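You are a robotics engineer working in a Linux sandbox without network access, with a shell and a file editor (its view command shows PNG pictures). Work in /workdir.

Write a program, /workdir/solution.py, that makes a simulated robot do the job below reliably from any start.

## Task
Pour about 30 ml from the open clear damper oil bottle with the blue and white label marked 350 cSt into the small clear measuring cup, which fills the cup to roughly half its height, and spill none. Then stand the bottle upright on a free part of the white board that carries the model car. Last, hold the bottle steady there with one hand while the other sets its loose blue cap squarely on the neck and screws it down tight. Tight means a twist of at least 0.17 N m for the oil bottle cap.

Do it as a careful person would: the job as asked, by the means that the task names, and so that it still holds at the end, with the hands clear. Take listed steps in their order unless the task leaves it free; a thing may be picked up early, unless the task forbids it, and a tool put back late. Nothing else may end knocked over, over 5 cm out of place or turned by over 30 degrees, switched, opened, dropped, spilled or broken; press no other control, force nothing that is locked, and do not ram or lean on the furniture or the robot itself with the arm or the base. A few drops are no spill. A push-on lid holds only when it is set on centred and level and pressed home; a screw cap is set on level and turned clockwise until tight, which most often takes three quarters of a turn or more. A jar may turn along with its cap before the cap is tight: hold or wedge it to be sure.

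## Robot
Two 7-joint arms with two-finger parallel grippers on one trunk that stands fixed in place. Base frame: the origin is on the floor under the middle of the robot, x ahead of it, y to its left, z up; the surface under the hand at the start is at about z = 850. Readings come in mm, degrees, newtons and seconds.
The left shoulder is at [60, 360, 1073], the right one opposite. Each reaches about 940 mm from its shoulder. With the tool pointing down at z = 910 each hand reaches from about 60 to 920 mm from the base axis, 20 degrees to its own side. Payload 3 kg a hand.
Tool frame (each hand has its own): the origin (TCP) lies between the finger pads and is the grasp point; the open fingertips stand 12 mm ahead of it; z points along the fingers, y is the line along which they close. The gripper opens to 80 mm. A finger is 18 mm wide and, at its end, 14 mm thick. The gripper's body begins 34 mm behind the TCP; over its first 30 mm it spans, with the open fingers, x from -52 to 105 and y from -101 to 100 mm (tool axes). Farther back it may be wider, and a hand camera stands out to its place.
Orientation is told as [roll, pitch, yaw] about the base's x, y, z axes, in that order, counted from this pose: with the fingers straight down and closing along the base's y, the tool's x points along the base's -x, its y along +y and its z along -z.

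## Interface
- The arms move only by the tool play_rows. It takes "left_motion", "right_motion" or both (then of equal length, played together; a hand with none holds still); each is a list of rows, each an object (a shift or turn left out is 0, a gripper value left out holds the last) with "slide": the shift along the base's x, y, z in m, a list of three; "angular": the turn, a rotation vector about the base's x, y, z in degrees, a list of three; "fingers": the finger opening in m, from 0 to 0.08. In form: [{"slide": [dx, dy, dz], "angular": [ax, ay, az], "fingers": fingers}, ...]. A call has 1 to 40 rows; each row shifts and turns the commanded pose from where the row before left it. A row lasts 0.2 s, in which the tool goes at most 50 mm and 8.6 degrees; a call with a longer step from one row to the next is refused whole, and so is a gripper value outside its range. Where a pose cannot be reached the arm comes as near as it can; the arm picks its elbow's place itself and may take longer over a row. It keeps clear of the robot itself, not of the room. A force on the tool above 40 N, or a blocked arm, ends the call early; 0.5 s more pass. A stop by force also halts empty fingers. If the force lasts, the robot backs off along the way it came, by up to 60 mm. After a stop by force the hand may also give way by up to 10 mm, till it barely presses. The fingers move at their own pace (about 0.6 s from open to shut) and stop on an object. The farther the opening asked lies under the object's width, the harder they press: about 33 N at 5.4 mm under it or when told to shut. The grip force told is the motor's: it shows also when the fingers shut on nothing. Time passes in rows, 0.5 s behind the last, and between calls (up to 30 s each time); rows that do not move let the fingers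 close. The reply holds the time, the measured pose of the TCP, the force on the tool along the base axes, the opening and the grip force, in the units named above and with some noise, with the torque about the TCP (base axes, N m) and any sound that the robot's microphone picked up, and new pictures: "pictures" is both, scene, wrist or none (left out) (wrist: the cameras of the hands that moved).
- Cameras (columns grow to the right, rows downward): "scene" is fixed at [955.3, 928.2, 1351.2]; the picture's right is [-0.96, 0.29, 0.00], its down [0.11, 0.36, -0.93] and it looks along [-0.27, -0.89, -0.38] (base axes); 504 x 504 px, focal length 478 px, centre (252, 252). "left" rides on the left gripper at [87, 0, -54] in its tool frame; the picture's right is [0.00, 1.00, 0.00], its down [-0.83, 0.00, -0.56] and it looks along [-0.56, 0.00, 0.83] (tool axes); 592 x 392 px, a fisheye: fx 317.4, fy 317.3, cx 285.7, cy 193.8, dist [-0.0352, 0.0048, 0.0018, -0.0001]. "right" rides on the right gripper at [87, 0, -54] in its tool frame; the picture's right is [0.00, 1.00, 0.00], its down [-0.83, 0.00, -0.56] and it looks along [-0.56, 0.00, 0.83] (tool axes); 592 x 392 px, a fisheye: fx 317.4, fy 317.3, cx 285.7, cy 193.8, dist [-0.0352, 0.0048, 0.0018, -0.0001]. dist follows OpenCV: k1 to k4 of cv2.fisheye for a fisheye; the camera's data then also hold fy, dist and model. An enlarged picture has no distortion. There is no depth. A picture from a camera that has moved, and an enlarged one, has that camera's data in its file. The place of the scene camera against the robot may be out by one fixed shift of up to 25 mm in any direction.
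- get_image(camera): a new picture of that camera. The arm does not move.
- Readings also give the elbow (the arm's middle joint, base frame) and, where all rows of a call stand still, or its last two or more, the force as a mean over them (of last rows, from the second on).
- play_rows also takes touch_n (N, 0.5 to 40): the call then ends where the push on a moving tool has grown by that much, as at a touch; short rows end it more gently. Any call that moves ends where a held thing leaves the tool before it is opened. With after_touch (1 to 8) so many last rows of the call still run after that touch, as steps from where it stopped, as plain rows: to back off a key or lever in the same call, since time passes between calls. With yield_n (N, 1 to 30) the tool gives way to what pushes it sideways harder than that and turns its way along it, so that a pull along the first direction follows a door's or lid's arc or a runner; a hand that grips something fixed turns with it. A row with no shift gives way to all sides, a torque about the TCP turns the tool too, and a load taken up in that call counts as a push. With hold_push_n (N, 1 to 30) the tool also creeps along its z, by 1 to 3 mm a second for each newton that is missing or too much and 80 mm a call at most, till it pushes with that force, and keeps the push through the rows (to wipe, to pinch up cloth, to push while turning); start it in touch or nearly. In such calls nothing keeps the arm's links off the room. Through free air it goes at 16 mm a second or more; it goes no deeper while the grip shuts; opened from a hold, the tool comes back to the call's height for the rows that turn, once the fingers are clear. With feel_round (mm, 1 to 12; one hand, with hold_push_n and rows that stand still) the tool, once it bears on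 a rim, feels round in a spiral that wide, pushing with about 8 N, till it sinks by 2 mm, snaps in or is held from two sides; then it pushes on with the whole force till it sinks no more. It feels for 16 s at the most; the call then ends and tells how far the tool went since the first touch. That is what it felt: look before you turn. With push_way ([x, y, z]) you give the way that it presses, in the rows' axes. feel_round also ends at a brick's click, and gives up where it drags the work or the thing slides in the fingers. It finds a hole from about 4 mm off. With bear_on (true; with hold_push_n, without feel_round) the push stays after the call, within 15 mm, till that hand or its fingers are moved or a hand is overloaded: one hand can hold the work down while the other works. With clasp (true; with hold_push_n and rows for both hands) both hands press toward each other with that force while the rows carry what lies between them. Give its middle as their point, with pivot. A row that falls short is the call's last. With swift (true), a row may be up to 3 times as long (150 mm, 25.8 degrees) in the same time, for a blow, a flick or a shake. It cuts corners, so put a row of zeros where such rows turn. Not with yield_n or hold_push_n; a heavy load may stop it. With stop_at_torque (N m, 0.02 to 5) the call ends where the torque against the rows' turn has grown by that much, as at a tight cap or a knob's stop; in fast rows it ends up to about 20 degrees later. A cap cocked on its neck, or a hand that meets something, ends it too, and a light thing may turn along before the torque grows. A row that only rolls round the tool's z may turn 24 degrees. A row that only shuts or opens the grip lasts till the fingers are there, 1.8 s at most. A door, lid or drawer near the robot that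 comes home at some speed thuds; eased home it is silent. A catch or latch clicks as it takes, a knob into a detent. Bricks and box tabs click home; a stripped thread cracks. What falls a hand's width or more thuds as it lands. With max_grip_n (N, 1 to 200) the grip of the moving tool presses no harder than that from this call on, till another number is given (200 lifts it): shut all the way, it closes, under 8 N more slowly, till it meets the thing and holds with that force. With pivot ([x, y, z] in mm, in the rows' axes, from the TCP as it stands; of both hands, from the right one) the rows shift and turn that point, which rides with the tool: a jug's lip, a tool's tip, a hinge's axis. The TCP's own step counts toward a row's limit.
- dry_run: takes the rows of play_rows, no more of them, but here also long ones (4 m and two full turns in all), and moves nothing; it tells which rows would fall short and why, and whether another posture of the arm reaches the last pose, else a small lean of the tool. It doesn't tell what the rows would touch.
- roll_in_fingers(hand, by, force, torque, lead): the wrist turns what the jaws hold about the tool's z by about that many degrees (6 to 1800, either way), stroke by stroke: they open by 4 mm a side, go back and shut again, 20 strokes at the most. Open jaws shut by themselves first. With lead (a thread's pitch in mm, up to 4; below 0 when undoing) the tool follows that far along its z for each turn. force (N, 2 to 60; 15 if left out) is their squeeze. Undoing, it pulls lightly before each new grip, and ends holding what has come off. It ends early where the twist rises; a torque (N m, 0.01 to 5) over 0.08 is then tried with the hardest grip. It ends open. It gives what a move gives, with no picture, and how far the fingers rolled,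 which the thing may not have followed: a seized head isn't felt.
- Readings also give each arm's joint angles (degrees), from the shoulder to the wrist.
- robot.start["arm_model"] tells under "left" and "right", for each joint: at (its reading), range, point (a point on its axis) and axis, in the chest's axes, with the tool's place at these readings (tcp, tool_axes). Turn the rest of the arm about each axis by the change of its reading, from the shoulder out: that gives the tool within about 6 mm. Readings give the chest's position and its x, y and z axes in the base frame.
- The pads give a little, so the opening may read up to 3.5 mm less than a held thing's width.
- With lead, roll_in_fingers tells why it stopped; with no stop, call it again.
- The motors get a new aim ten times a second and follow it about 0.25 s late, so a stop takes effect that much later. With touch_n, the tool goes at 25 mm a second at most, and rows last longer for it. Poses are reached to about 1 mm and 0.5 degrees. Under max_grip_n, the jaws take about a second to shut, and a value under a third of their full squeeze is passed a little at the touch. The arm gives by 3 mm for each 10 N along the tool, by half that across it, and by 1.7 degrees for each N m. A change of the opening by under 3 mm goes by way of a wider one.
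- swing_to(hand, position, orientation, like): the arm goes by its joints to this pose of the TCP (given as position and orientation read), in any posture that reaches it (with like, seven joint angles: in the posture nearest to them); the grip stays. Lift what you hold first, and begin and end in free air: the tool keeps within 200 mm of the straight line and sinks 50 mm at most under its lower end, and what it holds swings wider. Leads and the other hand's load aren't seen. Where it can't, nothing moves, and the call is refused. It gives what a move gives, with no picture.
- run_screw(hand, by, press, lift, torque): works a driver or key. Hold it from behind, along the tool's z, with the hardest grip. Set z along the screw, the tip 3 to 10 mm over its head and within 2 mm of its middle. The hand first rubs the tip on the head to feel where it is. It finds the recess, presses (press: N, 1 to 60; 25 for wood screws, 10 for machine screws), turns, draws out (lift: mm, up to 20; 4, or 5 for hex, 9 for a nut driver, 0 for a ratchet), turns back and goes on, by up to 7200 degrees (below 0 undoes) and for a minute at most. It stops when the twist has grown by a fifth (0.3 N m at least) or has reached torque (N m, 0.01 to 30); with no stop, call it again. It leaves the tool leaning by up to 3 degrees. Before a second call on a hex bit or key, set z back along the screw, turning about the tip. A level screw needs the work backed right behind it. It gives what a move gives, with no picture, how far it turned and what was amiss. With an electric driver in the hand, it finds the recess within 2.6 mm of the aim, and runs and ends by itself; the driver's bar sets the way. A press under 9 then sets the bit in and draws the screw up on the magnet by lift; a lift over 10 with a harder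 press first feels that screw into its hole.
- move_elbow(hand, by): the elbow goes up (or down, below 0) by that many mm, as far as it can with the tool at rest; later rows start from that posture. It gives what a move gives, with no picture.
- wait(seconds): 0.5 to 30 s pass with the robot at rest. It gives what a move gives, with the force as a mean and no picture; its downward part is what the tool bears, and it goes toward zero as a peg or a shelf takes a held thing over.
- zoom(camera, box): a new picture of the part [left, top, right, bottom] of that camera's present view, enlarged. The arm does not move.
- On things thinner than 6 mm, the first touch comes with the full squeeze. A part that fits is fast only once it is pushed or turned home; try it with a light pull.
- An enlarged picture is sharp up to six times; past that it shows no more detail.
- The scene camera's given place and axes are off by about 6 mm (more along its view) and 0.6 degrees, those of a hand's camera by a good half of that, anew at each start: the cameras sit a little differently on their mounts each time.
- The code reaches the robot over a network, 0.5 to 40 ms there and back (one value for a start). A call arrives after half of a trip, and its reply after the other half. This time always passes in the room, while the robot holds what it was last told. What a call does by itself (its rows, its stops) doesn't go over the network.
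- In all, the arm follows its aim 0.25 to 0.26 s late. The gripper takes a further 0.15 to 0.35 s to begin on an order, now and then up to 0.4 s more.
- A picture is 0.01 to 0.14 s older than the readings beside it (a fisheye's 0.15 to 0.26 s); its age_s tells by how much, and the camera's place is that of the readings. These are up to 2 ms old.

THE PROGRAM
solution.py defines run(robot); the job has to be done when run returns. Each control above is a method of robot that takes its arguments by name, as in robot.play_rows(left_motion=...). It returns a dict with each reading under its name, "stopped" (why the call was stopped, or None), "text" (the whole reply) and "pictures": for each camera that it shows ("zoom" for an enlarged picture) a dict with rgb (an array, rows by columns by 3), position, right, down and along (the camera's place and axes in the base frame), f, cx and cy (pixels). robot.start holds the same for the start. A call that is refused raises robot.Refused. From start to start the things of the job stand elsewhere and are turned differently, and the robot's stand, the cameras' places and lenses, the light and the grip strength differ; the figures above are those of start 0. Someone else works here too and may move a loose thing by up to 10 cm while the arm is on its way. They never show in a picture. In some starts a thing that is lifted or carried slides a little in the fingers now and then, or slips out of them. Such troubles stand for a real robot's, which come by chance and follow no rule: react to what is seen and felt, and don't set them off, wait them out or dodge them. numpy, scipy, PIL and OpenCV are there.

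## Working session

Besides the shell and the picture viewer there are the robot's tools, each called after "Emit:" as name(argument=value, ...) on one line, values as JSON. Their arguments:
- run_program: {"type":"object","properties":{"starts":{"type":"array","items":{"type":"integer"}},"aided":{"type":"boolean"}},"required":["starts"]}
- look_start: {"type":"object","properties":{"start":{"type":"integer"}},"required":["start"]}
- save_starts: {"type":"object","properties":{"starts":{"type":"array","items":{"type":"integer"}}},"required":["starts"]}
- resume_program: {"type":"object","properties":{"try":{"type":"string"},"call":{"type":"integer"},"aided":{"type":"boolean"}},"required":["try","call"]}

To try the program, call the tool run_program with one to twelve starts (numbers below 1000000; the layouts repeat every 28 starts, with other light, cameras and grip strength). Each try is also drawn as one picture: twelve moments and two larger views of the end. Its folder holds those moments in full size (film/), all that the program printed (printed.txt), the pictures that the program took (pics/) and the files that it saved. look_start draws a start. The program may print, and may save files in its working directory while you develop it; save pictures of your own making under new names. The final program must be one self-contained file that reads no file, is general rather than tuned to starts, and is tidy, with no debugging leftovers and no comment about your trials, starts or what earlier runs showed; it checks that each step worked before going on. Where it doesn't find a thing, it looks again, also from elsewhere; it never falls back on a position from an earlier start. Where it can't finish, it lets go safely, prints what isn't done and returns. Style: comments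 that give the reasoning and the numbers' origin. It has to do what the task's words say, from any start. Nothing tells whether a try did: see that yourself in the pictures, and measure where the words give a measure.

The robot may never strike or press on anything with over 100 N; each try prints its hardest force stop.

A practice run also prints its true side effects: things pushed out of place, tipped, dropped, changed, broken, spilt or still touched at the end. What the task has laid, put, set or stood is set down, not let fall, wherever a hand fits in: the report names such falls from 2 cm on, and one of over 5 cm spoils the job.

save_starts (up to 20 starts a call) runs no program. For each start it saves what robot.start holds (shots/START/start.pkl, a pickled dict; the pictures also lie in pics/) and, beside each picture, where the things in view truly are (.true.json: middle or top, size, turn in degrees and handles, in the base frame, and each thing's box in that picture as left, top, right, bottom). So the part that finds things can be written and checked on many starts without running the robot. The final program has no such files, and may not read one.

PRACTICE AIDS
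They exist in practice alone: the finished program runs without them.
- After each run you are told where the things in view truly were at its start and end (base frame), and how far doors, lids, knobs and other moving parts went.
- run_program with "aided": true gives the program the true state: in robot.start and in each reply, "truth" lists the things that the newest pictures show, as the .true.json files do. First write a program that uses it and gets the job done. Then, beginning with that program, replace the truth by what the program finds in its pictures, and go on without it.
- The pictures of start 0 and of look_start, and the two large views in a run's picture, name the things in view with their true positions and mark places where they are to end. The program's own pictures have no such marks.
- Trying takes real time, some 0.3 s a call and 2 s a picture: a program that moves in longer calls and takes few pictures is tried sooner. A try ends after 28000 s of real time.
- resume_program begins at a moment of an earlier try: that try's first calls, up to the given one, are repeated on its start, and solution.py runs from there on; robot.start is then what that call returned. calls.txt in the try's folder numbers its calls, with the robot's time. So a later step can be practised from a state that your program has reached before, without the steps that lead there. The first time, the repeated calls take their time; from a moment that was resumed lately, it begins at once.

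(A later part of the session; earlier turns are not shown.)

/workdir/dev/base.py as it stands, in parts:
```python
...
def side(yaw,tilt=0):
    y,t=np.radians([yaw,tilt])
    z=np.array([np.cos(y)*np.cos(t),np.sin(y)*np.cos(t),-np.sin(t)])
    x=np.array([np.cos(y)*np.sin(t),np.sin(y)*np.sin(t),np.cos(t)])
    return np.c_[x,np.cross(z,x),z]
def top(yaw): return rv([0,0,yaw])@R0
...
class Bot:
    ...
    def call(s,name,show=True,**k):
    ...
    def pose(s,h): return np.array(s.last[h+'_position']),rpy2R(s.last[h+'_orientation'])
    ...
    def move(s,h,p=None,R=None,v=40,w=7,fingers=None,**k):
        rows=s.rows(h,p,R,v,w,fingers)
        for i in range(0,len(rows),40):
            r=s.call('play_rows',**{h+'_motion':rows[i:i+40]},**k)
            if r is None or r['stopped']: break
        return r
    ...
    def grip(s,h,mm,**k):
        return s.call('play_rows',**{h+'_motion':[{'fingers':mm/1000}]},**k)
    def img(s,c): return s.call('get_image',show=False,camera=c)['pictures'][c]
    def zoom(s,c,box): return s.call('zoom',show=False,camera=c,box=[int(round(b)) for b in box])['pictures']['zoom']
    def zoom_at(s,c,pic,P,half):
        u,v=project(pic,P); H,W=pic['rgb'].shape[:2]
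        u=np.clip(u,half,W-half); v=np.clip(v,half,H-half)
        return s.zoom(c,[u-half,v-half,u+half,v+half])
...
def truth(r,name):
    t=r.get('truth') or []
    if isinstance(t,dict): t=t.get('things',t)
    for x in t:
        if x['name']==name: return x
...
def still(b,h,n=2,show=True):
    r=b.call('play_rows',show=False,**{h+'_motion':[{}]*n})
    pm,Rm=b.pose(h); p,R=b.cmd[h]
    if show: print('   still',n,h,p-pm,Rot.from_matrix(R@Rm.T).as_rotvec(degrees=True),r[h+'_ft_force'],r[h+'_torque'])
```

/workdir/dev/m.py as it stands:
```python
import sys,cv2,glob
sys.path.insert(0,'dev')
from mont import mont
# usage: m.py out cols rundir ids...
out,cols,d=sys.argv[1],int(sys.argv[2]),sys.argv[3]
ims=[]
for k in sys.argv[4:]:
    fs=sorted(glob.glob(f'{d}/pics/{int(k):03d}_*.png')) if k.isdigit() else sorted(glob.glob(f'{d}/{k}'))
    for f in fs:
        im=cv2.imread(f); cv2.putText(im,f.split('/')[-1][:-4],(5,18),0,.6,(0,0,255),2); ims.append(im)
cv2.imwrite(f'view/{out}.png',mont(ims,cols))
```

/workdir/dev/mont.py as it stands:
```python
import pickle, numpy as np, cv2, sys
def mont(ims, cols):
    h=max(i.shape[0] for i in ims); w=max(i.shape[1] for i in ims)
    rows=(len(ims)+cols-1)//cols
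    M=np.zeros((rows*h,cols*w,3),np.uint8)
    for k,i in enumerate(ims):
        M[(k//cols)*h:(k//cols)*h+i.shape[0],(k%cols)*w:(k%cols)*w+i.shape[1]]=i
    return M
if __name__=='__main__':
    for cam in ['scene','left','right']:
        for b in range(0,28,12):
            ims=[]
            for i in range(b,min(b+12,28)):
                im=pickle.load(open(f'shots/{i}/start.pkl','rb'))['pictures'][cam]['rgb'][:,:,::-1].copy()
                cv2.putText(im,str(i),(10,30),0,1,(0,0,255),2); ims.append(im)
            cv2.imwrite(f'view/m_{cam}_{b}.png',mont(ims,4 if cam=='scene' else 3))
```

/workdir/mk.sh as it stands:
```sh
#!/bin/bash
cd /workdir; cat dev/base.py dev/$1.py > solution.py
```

Emit:
resume_program(try="runs/007_start0", call=114, aided=true)

```text
start 0: the program ran to its end; ended at 211 s after 40 calls; force stops 0; side effects: oil is still touched; picture: runs/008_start0/film.png
truly, at the start (base frame, mm): damper oil bottle middle [539.0, -17.0, 905.0], turned -8.0 degrees; measuring cup middle [693.0, 359.0, 882.0], turned -15.0 degrees; set-up board middle [908.0, 50.0, 860.0], turned -90.0 degrees; oil bottle cap middle [680.0, -170.0, 861.0], turned -90.0 degrees; wheel hub middle [749.0, 4.0, 904.0], turned to 0.0 degrees (shut 0.0, open 360.0); spur gear middle [760.0, -254.0, 859.0], turned -90.0 degrees; rear axle middle [749.0, 42.0, 904.0], turned to 0.0 degrees (shut 0.0, open 360.0); parts tray middle [760.0, -280.0, 863.0], turned -90.0 degrees; spur gear middle [760.0, -304.0, 859.0], turned -90.0 degrees
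truly, at the end (base frame, mm): damper oil bottle middle [725.0, -66.0, 922.0], turned -30.0 degrees; measuring cup middle [693.0, 359.0, 882.0], turned -15.0 degrees; set-up board middle [908.0, 50.0, 860.0], turned -90.0 degrees; wheel hub middle [749.0, 4.0, 904.0], turned to 0.0 degrees (shut 0.0, open 360.0); pinion gear middle [771.0, 17.0, 907.0], turned to -0.0 degrees (shut 0.0, open 360.0); rear axle middle [749.0, 42.0, 904.0], turned to 0.0 degrees (shut 0.0, open 360.0); oil bottle cap middle [680.0, -170.0, 861.0], turned -90.0 degrees; car stand middle [840.0, 56.0, 877.0], turned -90.0 degrees; model car chassis middle [873.0, 50.0, 918.0], turned -90.0 degrees; plus battery plug middle [822.0, 85.0, 913.0], turned -69.0 degrees; minus battery plug middle [829.0, 80.0, 891.0], turned -127.0 degrees; minus battery lead middle [851.0, 69.0, 903.0]; spur gear middle [760.0, -254.0, 859.0], turned -90.0 degrees; plus battery lead middle [853.0, 78.0, 914.0]; parts tray middle [760.0, -280.0, 863.0], turned -90.0 degrees; spur gear middle [760.0, -304.0, 859.0], turned -90.0 degrees
truly, parts that move: wheel hub turns from 0 (shut) to 360 (open) degrees: 0 at the start, 0 to 0 on the way, 0 at the end; rear axle turns from 0 (shut) to 360 (open) degrees: 0 at the start, 0 to 0 on the way, 0 at the end; lap timer reset key slides from 0 (shut) to 1 (open) mm: -0 at the start, -0 to -0 on the way, -0 at the end; tie rod turns from -15 (shut) to 15 (open) degrees: 0 at the start, 0 to 0 on the way, -0 at the end; transmitter steering wheel turns from 0 (shut) to 35 (open) degrees: 0 at the start, 0 to 0 on the way, 0 at the end; steering knuckle turns from -8 (shut) to 95 (open) degrees: 0 at the start, 0 to 0 on the way, 0 at the end; pinion gear turns from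 0 (shut) to 360 (open) degrees: -0 at the start, -0 to -0 on the way, -0 at the end; tie rod turns from -15 (shut) to 15 (open) degrees: -0 at the start, -0 to -0 on the way, -0 at the end
3] q [49.3, 47.4, -9.1, 86.6, -106.2, 60.3, -41.2] F [-0.5, -0.9, 0.3] T [0.01, -0.01, 0.0] o 35.0 32.8 STOP None
   still 3 left [-0.4 -1.1 -0.2] [-0.  -0.  -0.1] [-0.3, -0.6, 0.0] [0.01, 0.04, -0.01]
   still 3 left [-0.4 -1.  -0.2] [-0.  -0.  -0.1] [0.0, 0.2, 0.2] [0.02, -0.01, 0.02]
21 play_rows left t 195.2 [728.4, -64.2, 939.2] [-0.6, 86.1, -165.5] q [49.3, 47.8, -9.1, 86.5, -106.3, 60.4, -41.0] F [0.1, -0.2, 0.0] T [0.01, -0.03, 0.0] o 35.0 33.7 STOP stopped in row 4 (left hand): the force on the tool changed by as much as was asked; the commanded pose now lies on the row's line, as far along as the tool got
     ["stopped in row 4 (left hand): the force on the tool changed by as much as was asked; the commanded pose now lies on the row's line, as far along as the tool got"]
   still 3 left [0.1 0.  0. ] [0. 0. 0.] [-0.3, -0.5, 0.3] [0.01, -0.02, -0.03]
   still 3 left [0.1 0.  0. ] [-0. -0.  0.] [-0.3, -0.4, -0.8] [0.0, 0.0, 0.01]
{'name': 'damper oil bottle', 'centre': [728.0, -64.0, 923.0], 'size': [37.0, 37.0, 110.0], 'yaw': -30.0, 'tilt': 4, 'foot_top_z': [866.0, 979.0]}
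26 play_rows left t 198.7 [728.3, -64.2, 939.2] [-0.7, 86.1, -165.6] q [49.3, 47.8, -9.1, 86.5, -106.3, 60.4, -41.0] F [-0.5, 0.2, -0.3] T [-0.02, -0.04, 0.01] o 50.0 0.0 STOP None
27 play_rows left t 199.4 [728.3, -64.2, 939.2] [-0.6, 86.1, -165.5] q [49.3, 47.8, -9.1, 86.5, -106.3, 60.4, -41.0] F [0.1, 1.1, 0.6] T [0.01, -0.03, -0.01] o 50.0 0.1 STOP None
29 play_rows left t 200.8 [728.5, -64.6, 931.7] [-83.4, 89.9, 111.7] q [50.7, 50.0, -10.2, 85.7, -108.3, 63.7, -38.4] F [0.6, -0.2, 0.2] T [-0.04, 0.02, -0.01] o 50.0 0.1 STOP None
   still 3 left [-0.2  0.3 -0.6] [-0.1 -0.1 -0.1] [-0.2, 0.3, -0.1] [-0.01, -0.01, -0.02]
   still 3 left [-0.2  0.3 -0.6] [-0.1 -0.1 -0.1] [0.1, -0.3, 0.3] [0.0, 0.01, 0.02]
32 play_rows left t 205.0 [728.6, -64.5, 931.8] [-70.2, 89.9, 124.9] q [50.6, 50.0, -10.2, 85.7, -108.3, 63.6, -38.4] F [-1.0, -0.2, 0.1] T [-0.02, 0.01, -0.03] o 35.3 33.0 STOP None
   still 3 left [-0.2  0.3 -0.6] [-0.1 -0.1 -0.1] [-0.3, -0.2, -0.3] [-0.02, 0.01, 0.0]
   still 3 left [-0.2  0.3 -0.6] [-0.1 -0.1 -0.1] [0.6, -0.1, 0.2] [0.05, -0.01, -0.03]
{'name': 'damper oil bottle', 'centre': [725.0, -65.0, 922.0], 'size': [37.0, 37.0, 110.0], 'yaw': -30.0, 'tilt': 0, 'foot_top_z': [867.0, 977.0]}
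38 play_rows right t 211.0 [679.2, -169.4, 1002.3] [0.1, 0.6, 105.1] q [12.3, 20.9, 5.5, 100.5, -2.9, 58.8, -86.1] F [-0.3, -0.3, 0.0] T [-0.01, -0.02, 0.0] o 50.2 0.0 STOP None
```

```bash
cd /workdir; grep -v "stops so far" runs/008_start0/printed.txt | cut -c1-200 | head -22; python3 dev/m.py a 4 runs/008_start0 'pics/*zoom.png' 'pics/*right.png' 'pics/*left.png'; tail -12 runs/008_start0/calls.txt
```

```text
2 play_rows right t 172.5 [551.2, -201.5, 1149.4] [0.1, 0.3, 85.0] q [20.8, -7.9, -2.7, 115.9, -0.6, 72.2, -66.7] F [0.3, -0.7, 0.2] T [-0.01, 0.01, 0.0] o 79.8 0.1 STOP None
3 play_rows right t 175.6 [600.5, -328.5, 1099.3] [0.2, 0.3, -0.1] q [10.2, -2.0, -6.8, 116.7, -0.1, 65.7, 3.5] F [0.7, 0.0, 1.0] T [0.04, -0.02, 0.02] o 79.8 0.0 STOP None
   still 1 right [-0.6 -1.8  0.5] [-0.1 -0.3 -0.1] [0.5, -0.4, 0.3] [0.02, 0.02, -0.01]
   still 1 right [-0.6 -1.8  0.5] [-0.1 -0.3 -0.1] [0.3, -0.2, -0.6] [-0.02, 0.01, 0.0]
   still 1 right [-0.6 -1.8  0.5] [-0.1 -0.3 -0.1] [-1.0, 0.2, -0.5] [-0.01, 0.0, -0.02]
   still 2 right [-0.6 -1.8  0.5] [-0.1 -0.3 -0.1] [-0.6, 0.5, 0.2] [0.03, 0.0, -0.01]
   still 3 right [-0.6 -1.8  0.5] [-0.1 -0.3 -0.1] [0.8, 0.4, -0.6] [0.03, -0.02, -0.03]
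9 play_rows left t 182.1 [641.5, 205.9, 1022.3] [-0.7, 86.0, -165.6] q [42.3, 7.4, -18.3, 136.5, -132.0, 57.7, -24.5] F [-0.5, 0.5, -0.4] T [-0.02, 0.0, 0.0] o 35.0 33.3 STOP None
10 play_rows left t 184.6 [728.4, -61.4, 1015.0] [-0.1, 86.0, -165.0] q [49.0, 39.7, -9.1, 89.4, -104.9, 58.7, -46.6] F [-0.1, -0.3, -0.7] T [0.01, 0.02, 0.01] o 35.0 32.8 STOP None
   still 1 left [-1.3 -2.9  2.1] [-0.  -0.  -0.1] [-1.2, -0.6, -0.5] [-0.02, 0.0, -0.02]
   still 1 left [-1.3 -2.9  2. ] [-0.  -0.  -0.1] [1.1, 0.3, -0.3] [0.02, 0.01, 0.0]
   still 1 left [-1.3 -2.9  2. ] [-0.  -0.  -0.1] [-0.6, -0.6, -0.2] [-0.04, 0.0, -0.01]
   still 2 left [-1.3 -2.9  2.1] [-0.  -0.  -0.1] [0.1, 0.1, -0.7] [0.01, 0.02, -0.03]
   still 3 left [-1.3 -2.9  2.1] [-0.  -0.  -0.1] [0.1, 0.4, -0.1] [-0.03, 0.03, -0.01]
16 play_rows left t 191.4 [728.4, -64.1, 942.5] [-0.3, 86.1, -165.3] q [49.3, 47.4, -9.1, 86.6, -106.2, 60.3, -41.2] F [-0.5, -0.9, 0.3] T [0.01, -0.01, 0.0] o 35.0 32.8 STOP None
   still 3 left [-0.4 -1.1 -0.2] [-0.  -0.  -0.1] [-0.3, -0.6, 0.0] [0.01, 0.04, -0.01]
   still 3 left [-0.4 -1.  -0.2] [-0.  -0.  -0.1] [0.0, 0.2, 0.2] [0.02, -0.01, 0.02]
21 play_rows left t 195.2 [728.4, -64.2, 939.2] [-0.6, 86.1, -165.5] q [49.3, 47.8, -9.1, 86.5, -106.3, 60.4, -41.0] F [0.1, -0.2, 0.0] T [0.01, -0.03, 0.0] o 35.0 33.7 STOP stopped in row 4 (left han
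     ["stopped in row 4 (left hand): the force on the tool changed by as much as was asked; the commanded pose now lies on the row's line, as far along as the tool got"]
   still 3 left [0.1 0.  0. ] [0. 0. 0.] [-0.3, -0.5, 0.3] [0.01, -0.02, -0.03]
   still 3 left [0.1 0.  0. ] [-0. -0.  0.] [-0.3, -0.4, -0.8] [0.0, 0.0, 0.01]
{'name': 'damper oil bottle', 'centre': [728.0, -64.0, 923.0], 'size': [37.0, 37.0, 110.0], 'yaw': -30.0, 'tilt': 4, 'foot_top_z': [866.0, 979.0]}
143 200.8 s play_rows
144 202.0 s play_rows
145 203.1 s play_rows
146 205.0 s play_rows
147 206.1 s play_rows
148 207.3 s play_rows
149 207.3 s get_image
150 207.4 s zoom
151 207.4 s zoom
152 211.0 s play_rows
153 211.0 s get_image
154 211.1 s zoom
```

View /workdir/view/a.png

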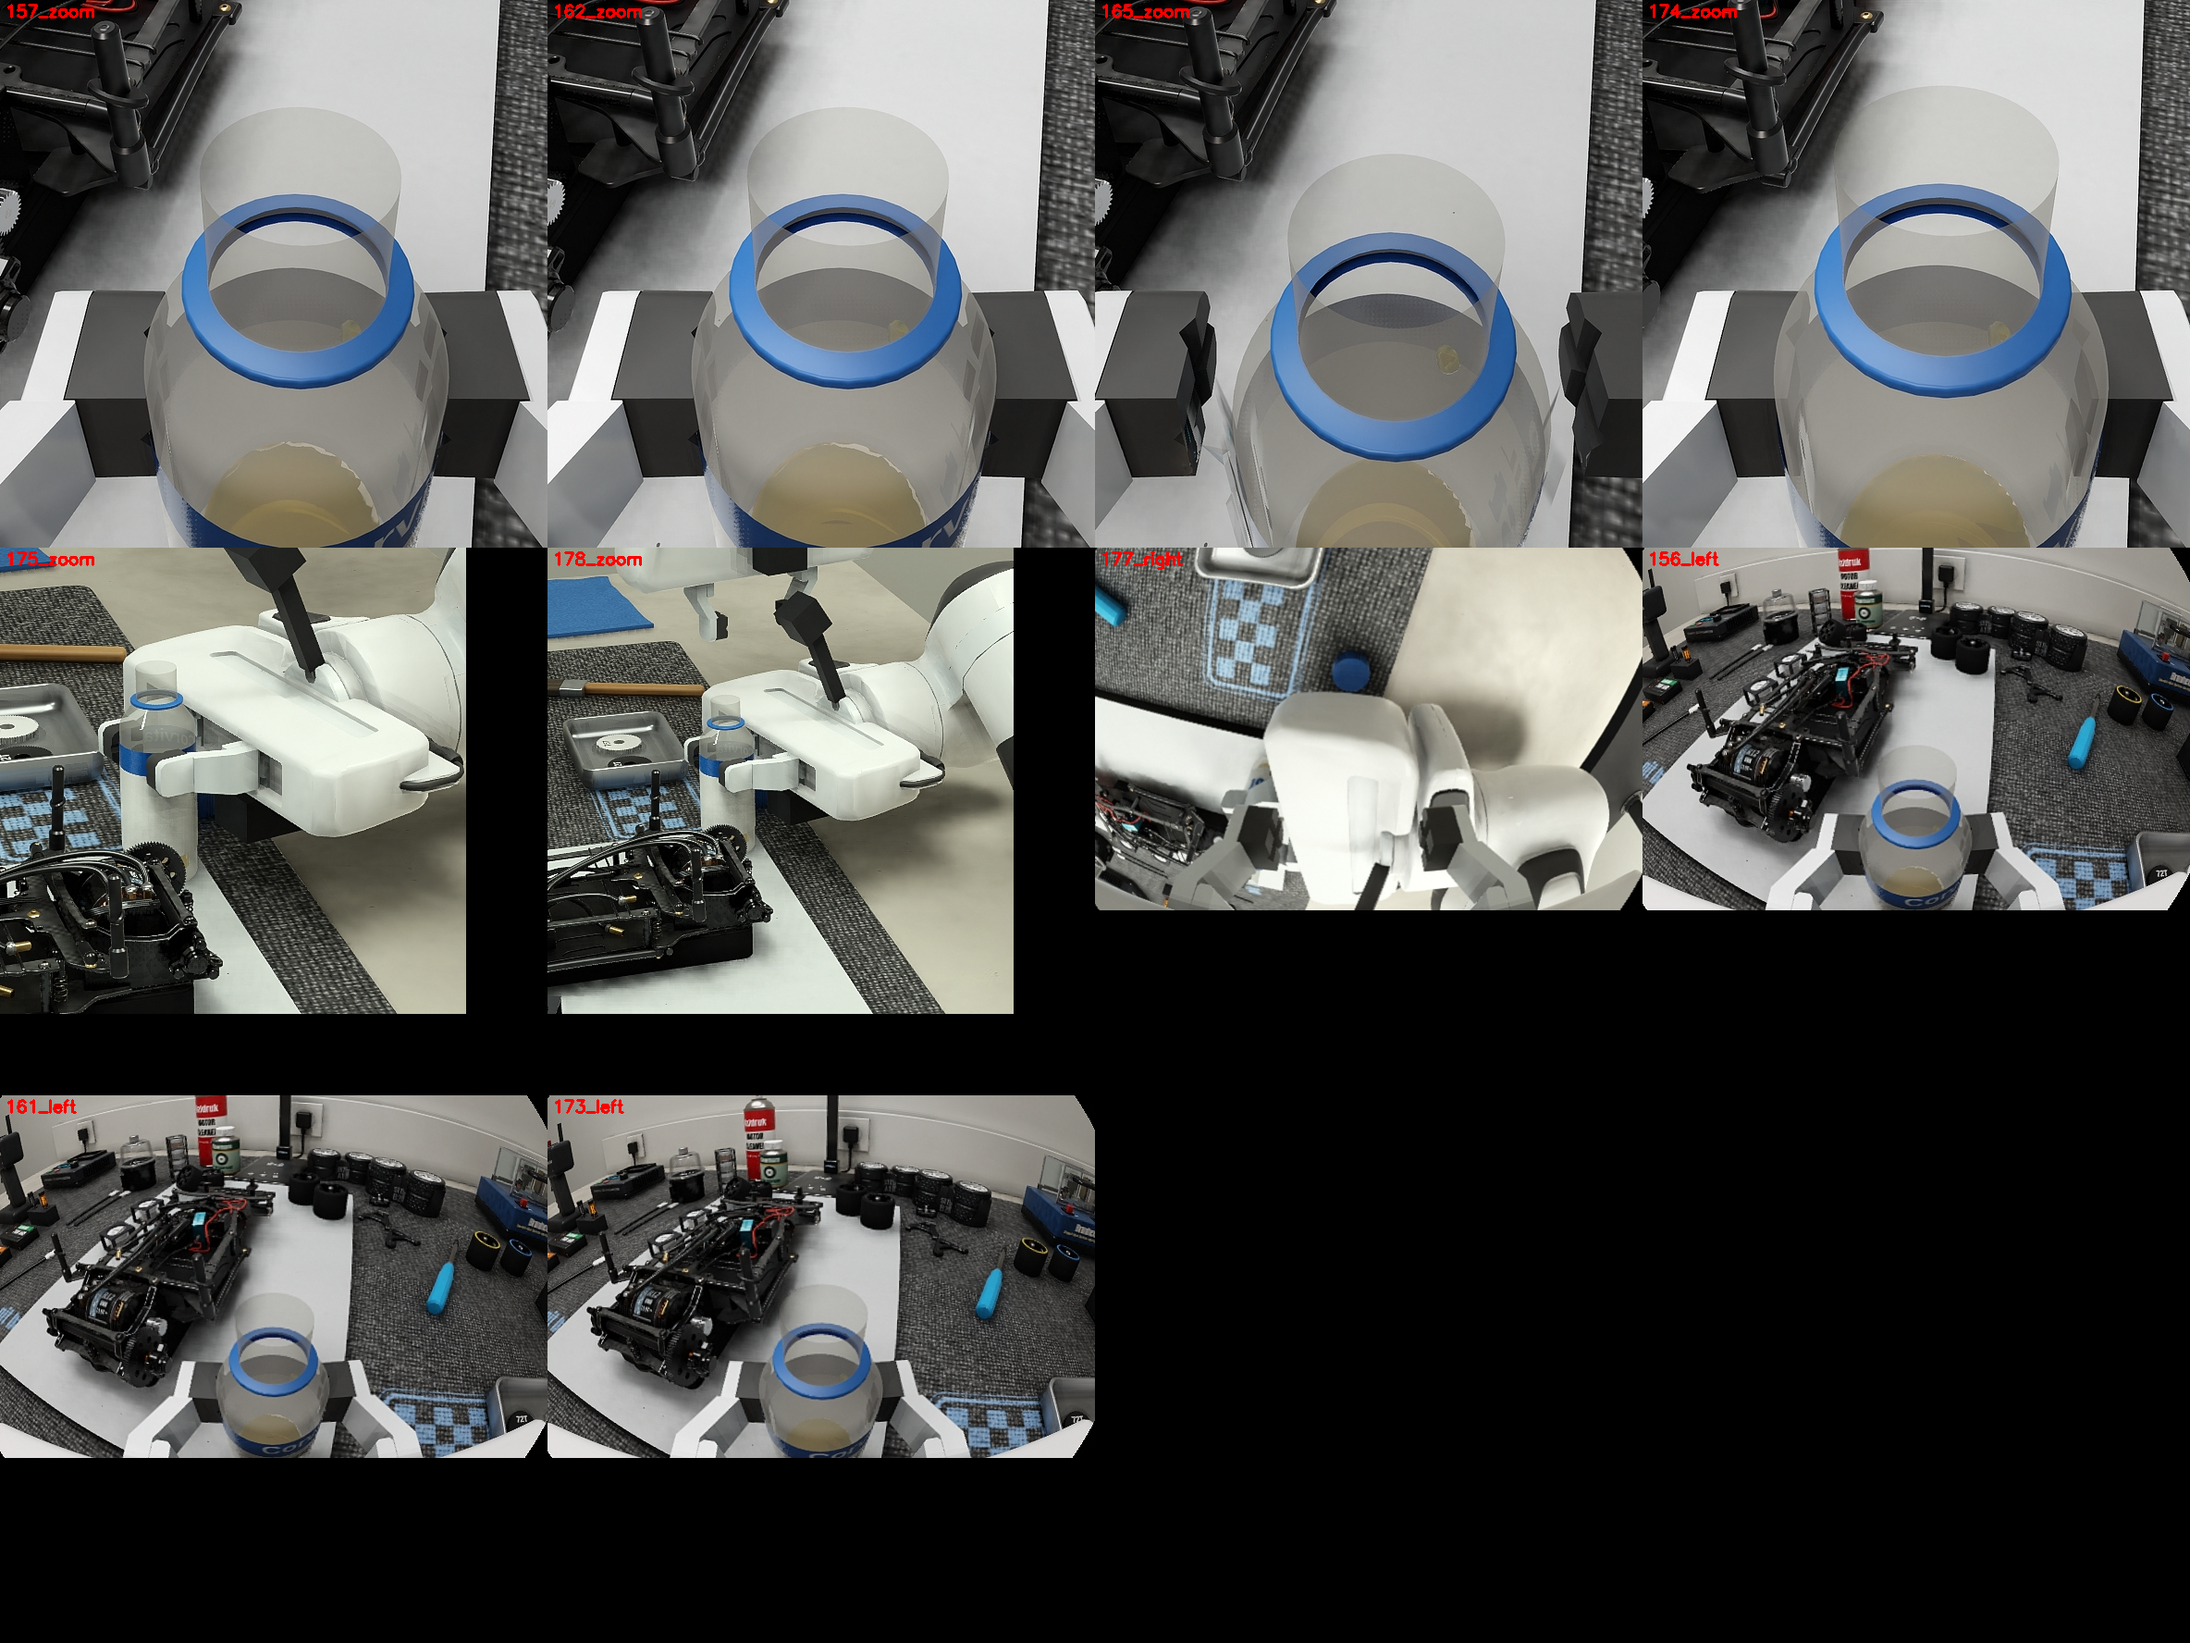

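```bash
cd /workdir; cat >> dev/base.py <<'E'
def err(b,h,tag=''):
    pm,Rm=b.pose(h); p,R=b.cmd[h]
    print('   err',tag,h,np.round(p-pm,2),Rot.from_matrix(R@Rm.T).as_rotvec(degrees=True))
def wig(b,h,e=0.1,n=1):
    b.call('play_rows',show=False,**{h+'_motion':[{'slide':[0,0,e/1000]},{'slide':[0,0,-e/1000]}]*n}); err(b,h,f'wig{e}x{n}')
E
cat > dev/e6.py <<'E'
def run(robot):
    b=Bot(robot); sc=b.img('scene')
    psi=15; R=side(psi,0); d=R[:,2]; S=np.array([725.3,-65.3,867.])
    b.grip('left',80)
    b.move('left',S-70*d+[0,0,70],R,v=15)
    b.move('left',S-120*d+[0,200,150],R,v=40); err(b,'left')
    for e,n in [(.02,1),(.1,1),(.1,3),(1,1),(.1,1)]: wig(b,'left',e,n)
    cap=np.array([680,-170,853.])
    b.move('right',cap+[0,0,120],top(psi),fingers=50); err(b,'right')
    for e,n in [(.02,1),(.1,1),(.1,3),(1,1),(.1,1)]: wig(b,'right',e,n)
    b.move('right',cap+[0,0,50],v=15); err(b,'right')
    p=b.img('right'); b.zoom_at('right',p,cap+[0,0,8],80)
    b.move('right',cap+[0,0,15],v=5,touch_n=4); err(b,'right')
    b.zoom('right',[196,212,376,392])
    b.grip('right',0); still(b,'right')
    b.zoom('right',[196,212,376,392])
    b.move('right',cap+[0,0,60],v=10)
    b.move('right',cap+[30,-60,220],v=20)
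    r=b.call('get_image',camera='right',show=False); print(truth(r,'oil bottle cap'))
    b.zoom('right',[196,212,376,392])
    b.move('left',S-70*d+[0,0,70],R,v=30)
    b.move('left',S-20*d+[0,0,52],R,v=10)
    b.move('left',S+[0,0,52],R,v=4,touch_n=4); err(b,'left')
    b.grip('left',0); still(b,'left')
    r=b.call('get_image',camera='left',show=False); print(truth(r,'damper oil bottle'))
    b.zoom('left',[156,80,416,340])
    b.move('right',S+[30,0,200],top(psi+35),v=20)
    b.move('right',S+[0,0,160],v=10)
    b.move('right',S+[0,0,132],v=3,touch_n=3); err(b,'right')
    r=b.call('get_image',camera='left',show=False); print(truth(r,'damper oil bottle'),truth(r,'oil bottle cap'))
    b.zoom('left',[136,20,436,320]); b.img('right'); b.zoom_at('scene',sc,S+[-20,0,120],42)
E
./mk.sh e6
```

```text
(no output)
```

Emit:
resume_program(try="runs/008_start0", call=148, aided=true)

```text
start 0: the program ran to its end; ended at 250 s after 41 calls; force stops 0; side effects: oil is still touched; oil/cap is still touched; picture: runs/009_start0/film.png
truly, at the start (base frame, mm): damper oil bottle middle [539.0, -17.0, 905.0], turned -8.0 degrees; measuring cup middle [693.0, 359.0, 882.0], turned -15.0 degrees; set-up board middle [908.0, 50.0, 860.0], turned -90.0 degrees; oil bottle cap middle [680.0, -170.0, 861.0], turned -90.0 degrees; wheel hub middle [749.0, 4.0, 904.0], turned to 0.0 degrees (shut 0.0, open 360.0); spur gear middle [760.0, -254.0, 859.0], turned -90.0 degrees; rear axle middle [749.0, 42.0, 904.0], turned to 0.0 degrees (shut 0.0, open 360.0); parts tray middle [760.0, -280.0, 863.0], turned -90.0 degrees; spur gear middle [760.0, -304.0, 859.0], turned -90.0 degrees
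truly, at the end (base frame, mm): damper oil bottle middle [730.0, -63.0, 922.0], turned -30.0 degrees; measuring cup middle [693.0, 359.0, 882.0], turned -15.0 degrees; set-up board middle [908.0, 50.0, 860.0], turned -90.0 degrees; oil bottle cap middle [726.0, -65.0, 988.0], turned -52.0 degrees; wheel hub middle [749.0, 4.0, 904.0], turned to 0.0 degrees (shut 0.0, open 360.0); pinion gear middle [771.0, 17.0, 907.0], turned to -0.0 degrees (shut 0.0, open 360.0); rear axle middle [749.0, 42.0, 904.0], turned to 0.0 degrees (shut 0.0, open 360.0); car stand middle [840.0, 56.0, 877.0], turned -90.0 degrees; model car chassis middle [873.0, 50.0, 918.0], turned -90.0 degrees; plus battery plug middle [822.0, 85.0, 913.0], turned -69.0 degrees; plus battery lead middle [853.0, 78.0, 914.0]; spur gear middle [760.0, -254.0, 859.0], turned -90.0 degrees; parts tray middle [760.0, -280.0, 863.0], turned -90.0 degrees; tie rod middle [918.0, 71.0, 916.0], turned to 0.0 degrees (shut -15.0, open 15.0); steering knuckle middle [957.0, -1.0, 900.0], turned to 0.0 degrees (shut -8.0, open 95.0); spur gear middle [760.0, -304.0, 859.0], turned -90.0 degrees
truly, parts that move: wheel hub turns from 0 (shut) to 360 (open) degrees: 0 at the start, 0 to 0 on the way, 0 at the end; rear axle turns from 0 (shut) to 360 (open) degrees: 0 at the start, 0 to 0 on the way, 0 at the end; pinion gear turns from 0 (shut) to 360 (open) degrees: -0 at the start, -0 to -0 on the way, -0 at the end; tie rod turns from -15 (shut) to 15 (open) degrees: 0 at the start, 0 to 0 on the way, 0 at the end; lap timer reset key slides from 0 (shut) to 1 (open) mm: -0 at the start, -0 to -0 on the way, -0 at the end; transmitter steering wheel turns from 0 (shut) to 35 (open) degrees: 0 at the start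, 0 to 0 on the way, 0 at the end; stub axle turns from 0 (shut) to 360 (open) degrees: -0 at the start, -0 to -0 on the way, -0 at the end; tie rod turns from -15 (shut) to 15 (open) degrees: -0 at the start, -0 to -0 on the way, -0 at the end
0.0] T [-0.01, 0.0, -0.01] o 24.6 33.5 STOP None
   still 2 right [ 0.8 -0.1 -0.5] [-0.1  0.1  0.1] [0.0, 0.2, 0.2] [-0.01, -0.02, 0.03]
24 play_rows right t 233.4 [679.6, -170.5, 914.0] [0.1, -0.1, 14.9] q [16.5, 27.4, 0.5, 104.5, -0.1, 48.0, 2.2] F [0.7, -0.6, 0.5] T [-0.02, -0.05, 0.01] o 24.6 33.1 STOP None
25 play_rows right t 235.8 [710.7, -231.8, 1074.1] [0.2, -0.1, 14.9] q [11.8, 20.2, -0.9, 90.7, 0.5, 69.0, -4.0] F [0.1, 0.1, -0.9] T [-0.01, 0.04, 0.0] o 24.6 33.0 STOP None
{'name': 'oil bottle cap', 'centre': [711.0, -232.0, 1067.0], 'size': [26.0, 26.0, 16.0], 'yaw': -90.0, 'tilt': 0, 'foot_top_z': [1059.0, 1075.0]}
28 play_rows left t 237.8 [657.1, -82.8, 935.2] [179.8, 89.8, 15.0] q [55.4, 43.9, -7.6, 96.1, -106.6, 70.6, -36.2] F [-0.1, -0.2, -0.8] T [0.01, 0.01, 0.01] o 80.1 0.1 STOP None
29 play_rows left t 239.6 [703.8, -68.3, 917.5] [-170.6, 89.9, 24.4] q [51.9, 49.2, -8.9, 89.3, -108.6, 66.6, -36.2] F [-0.1, 0.1, -0.4] T [-0.01, -0.02, -0.01] o 80.1 0.1 STOP None
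30 play_rows left t 241.3 [724.1, -64.3, 918.5] [-168.3, 89.8, 26.8] q [50.4, 51.0, -9.4, 86.0, -109.1, 64.8, -37.1] F [0.0, 0.3, 0.0] T [0.01, 0.02, -0.01] o 80.1 0.0 STOP None
   err  left [ 1.2 -1.   0.5] [-0.1  0.2 -0.1]
31 play_rows left t 242.7 [723.7, -65.0, 918.5] [-166.0, 89.8, 28.9] q [50.4, 51.0, -9.4, 86.0, -109.1, 64.8, -37.1] F [-1.1, -0.3, -0.1] T [0.01, 0.03, -0.01] o 35.0 33.5 STOP None
   still 2 left [ 1.6 -0.3  0.5] [-0.1  0.2  0. ] [0.1, -0.5, -0.2] [0.01, 0.0, -0.01]
{'name': 'damper oil bottle', 'centre': [730.0, -63.0, 922.0], 'size': [37.0, 37.0, 110.0], 'yaw': -30.0, 'tilt': 0, 'foot_top_z': [867.0, 977.0]}
35 play_rows right t 246.1 [755.4, -67.5, 1069.5] [0.2, 0.0, 49.8] q [18.9, 42.9, 6.9, 55.4, -4.5, 82.1, -25.2] F [-0.2, -0.2, -0.6] T [-0.03, 0.02, -0.01] o 24.6 33.2 STOP None
36 play_rows right t 247.6 [724.1, -65.9, 1029.0] [0.2, -0.1, 49.7] q [18.6, 35.2, 7.4, 74.2, -4.3, 70.9, -23.7] F [-0.4, 0.0, 0.6] T [0.0, 0.01, -0.03] o 24.4 33.5 STOP None
37 play_rows right t 250.2 [725.1, -65.8, 999.8] [0.2, 0.0, 49.7] q [18.5, 36.5, 7.3, 76.4, -4.5, 67.5, -23.6] F [-0.3, 0.3, 0.0] T [-0.03, 0.0, 0.0] o 24.4 33.0 STOP None
   err  right [ 0.2  0.5 -0.8] [-0.1 -0.2  0.3]
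{'name': 'damper oil bottle', 'centre': [730.0, -63.0, 922.0], 'size': [37.0, 37.0, 110.0], 'yaw': -30.0, 'tilt': 0, 'foot_top_z': [867.0, 977.0]} {'name': 'oil bottle cap', 'centre': [725.0, -65.0, 988.0], 'size': [26.0, 26.0, 16.0], 'yaw': -52.0, 'tilt': 0, 'foot_top_z': [980.0, 996.0]}
```

```bash
cd /workdir; cat > pr.sh <<'E'
#!/bin/bash
grep -v "stops so far\|^     \[\"stopped" $1/printed.txt | sed -e 's/ q \[[^]]*\]//' | cut -c1-${2:-220}
E
chmod +x pr.sh; ./pr.sh runs/009_start0 320; python3 dev/m.py a 4 runs/009_start0 'pics/*zoom.png' 'pics/*right.png' 'pics/*left.png'; tail -3 runs/009_start0/calls.txt
```

```text
2 play_rows left t 208.8 [729.2, -64.9, 922.8] [177.6, 89.8, 12.7] F [-0.9, -1.4, -0.8] T [0.01, 0.0, -0.04] o 80.1 0.1 STOP None
3 play_rows left t 210.6 [656.1, -82.3, 936.0] [-164.7, 89.9, 30.2] F [0.2, 0.4, 0.4] T [-0.03, -0.01, 0.0] o 80.1 0.1 STOP None
4 play_rows left t 212.3 [608.2, 103.4, 1016.4] [-158.5, 89.9, 36.2] F [-0.7, -0.4, 0.5] T [0.0, -0.01, 0.01] o 80.1 0.1 STOP None
   err  left [1.2 0.2 0.6] [-0.1  0.1  0.3]
   err wig0.02x1 left [1.2 0.5 0.6] [-0.1  0.2  0.1]
   err wig0.1x1 left [ 0.9 -0.7  0. ] [-0.1  0.2  0.1]
   err wig0.1x3 left [0.4 0.4 1.2] [-0.1  0.2  0. ]
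   err wig1x1 left [0.4 0.4 1.2] [-0.1  0.2  0. ]
   err wig0.1x1 left [-0.  -0.5  2.2] [-0.1  0.2 -0. ]
10 play_rows right t 219.6 [682.0, -168.7, 975.3] [0.1, 0.0, 14.9] F [-1.1, -0.7, 0.4] T [0.05, -0.01, -0.01] o 49.8 0.0 STOP None
   err  right [-2.  -1.3 -2.3] [-0.1 -0.   0.1]
   err wig0.02x1 right [-1.5 -0.9 -2.6] [-0.2  0.   0.1]
   err wig0.1x1 right [-0.1  0.  -1.4] [-0.2  0.   0.1]
   err wig0.1x3 right [-0.9  1.4 -0.4] [-0.2  0.   0.1]
   err wig1x1 right [ 0.2  1.2 -0.5] [-0.2  0.   0.1]
   err wig0.1x1 right [-0.4 -0.1 -0.4] [-0.2  0.   0.1]
16 play_rows right t 227.5 [678.5, -170.3, 904.7] [0.2, -0.1, 14.9] F [0.5, -0.1, 0.0] T [-0.02, -0.01, 0.02] o 49.8 0.1 STOP None
   err  right [ 1.5  0.3 -1.7] [-0.2  0.   0.1]
19 play_rows right t 229.7 [679.0, -169.8, 868.6] [0.2, -0.1, 14.9] F [0.1, 0.9, 0.5] T [0.0, 0.01, 0.01] o 49.8 0.1 STOP None
   err  right [ 1.  -0.2 -0.6] [-0.2  0.   0.1]
21 play_rows right t 230.9 [679.2, -169.9, 868.4] [0.1, -0.1, 14.9] F [-0.4, 0.2, 0.0] T [-0.01, 0.0, -0.01] o 24.6 33.5 STOP None
   still 2 right [ 0.8 -0.1 -0.5] [-0.1  0.1  0.1] [0.0, 0.2, 0.2] [-0.01, -0.02, 0.03]
24 play_rows right t 233.4 [679.6, -170.5, 914.0] [0.1, -0.1, 14.9] F [0.7, -0.6, 0.5] T [-0.02, -0.05, 0.01] o 24.6 33.1 STOP None
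25 play_rows right t 235.8 [710.7, -231.8, 1074.1] [0.2, -0.1, 14.9] F [0.1, 0.1, -0.9] T [-0.01, 0.04, 0.0] o 24.6 33.0 STOP None
{'name': 'oil bottle cap', 'centre': [711.0, -232.0, 1067.0], 'size': [26.0, 26.0, 16.0], 'yaw': -90.0, 'tilt': 0, 'foot_top_z': [1059.0, 1075.0]}
28 play_rows left t 237.8 [657.1, -82.8, 935.2] [179.8, 89.8, 15.0] F [-0.1, -0.2, -0.8] T [0.01, 0.01, 0.01] o 80.1 0.1 STOP None
29 play_rows left t 239.6 [703.8, -68.3, 917.5] [-170.6, 89.9, 24.4] F [-0.1, 0.1, -0.4] T [-0.01, -0.02, -0.01] o 80.1 0.1 STOP None
30 play_rows left t 241.3 [724.1, -64.3, 918.5] [-168.3, 89.8, 26.8] F [0.0, 0.3, 0.0] T [0.01, 0.02, -0.01] o 80.1 0.0 STOP None
   err  left [ 1.2 -1.   0.5] [-0.1  0.2 -0.1]
31 play_rows left t 242.7 [723.7, -65.0, 918.5] [-166.0, 89.8, 28.9] F [-1.1, -0.3, -0.1] T [0.01, 0.03, -0.01] o 35.0 33.5 STOP None
   still 2 left [ 1.6 -0.3  0.5] [-0.1  0.2  0. ] [0.1, -0.5, -0.2] [0.01, 0.0, -0.01]
{'name': 'damper oil bottle', 'centre': [730.0, -63.0, 922.0], 'size': [37.0, 37.0, 110.0], 'yaw': -30.0, 'tilt': 0, 'foot_top_z': [867.0, 977.0]}
35 play_rows right t 246.1 [755.4, -67.5, 1069.5] [0.2, 0.0, 49.8] F [-0.2, -0.2, -0.6] T [-0.03, 0.02, -0.01] o 24.6 33.2 STOP None
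36 play_rows right t 247.6 [724.1, -65.9, 1029.0] [0.2, -0.1, 49.7] F [-0.4, 0.0, 0.6] T [0.0, 0.01, -0.03] o 24.4 33.5 STOP None
37 play_rows right t 250.2 [725.1, -65.8, 999.8] [0.2, 0.0, 49.7] F [-0.3, 0.3, 0.0] T [-0.03, 0.0, 0.0] o 24.4 33.0 STOP None
   err  right [ 0.2  0.5 -0.8] [-0.1 -0.2  0.3]
{'name': 'damper oil bottle', 'centre': [730.0, -63.0, 922.0], 'size': [37.0, 37.0, 110.0], 'yaw': -30.0, 'tilt': 0, 'foot_top_z': [867.0, 977.0]} {'name': 'oil bottle cap', 'centre': [725.0, -65.0, 988.0], 'size': [26.0, 26.0, 16.0], 'yaw': -52.0, 'tilt': 0, 'foot_top_z': [980.0, 996.0]}
187 250.2 s zoom
188 250.3 s get_image
189 250.3 s zoom
```

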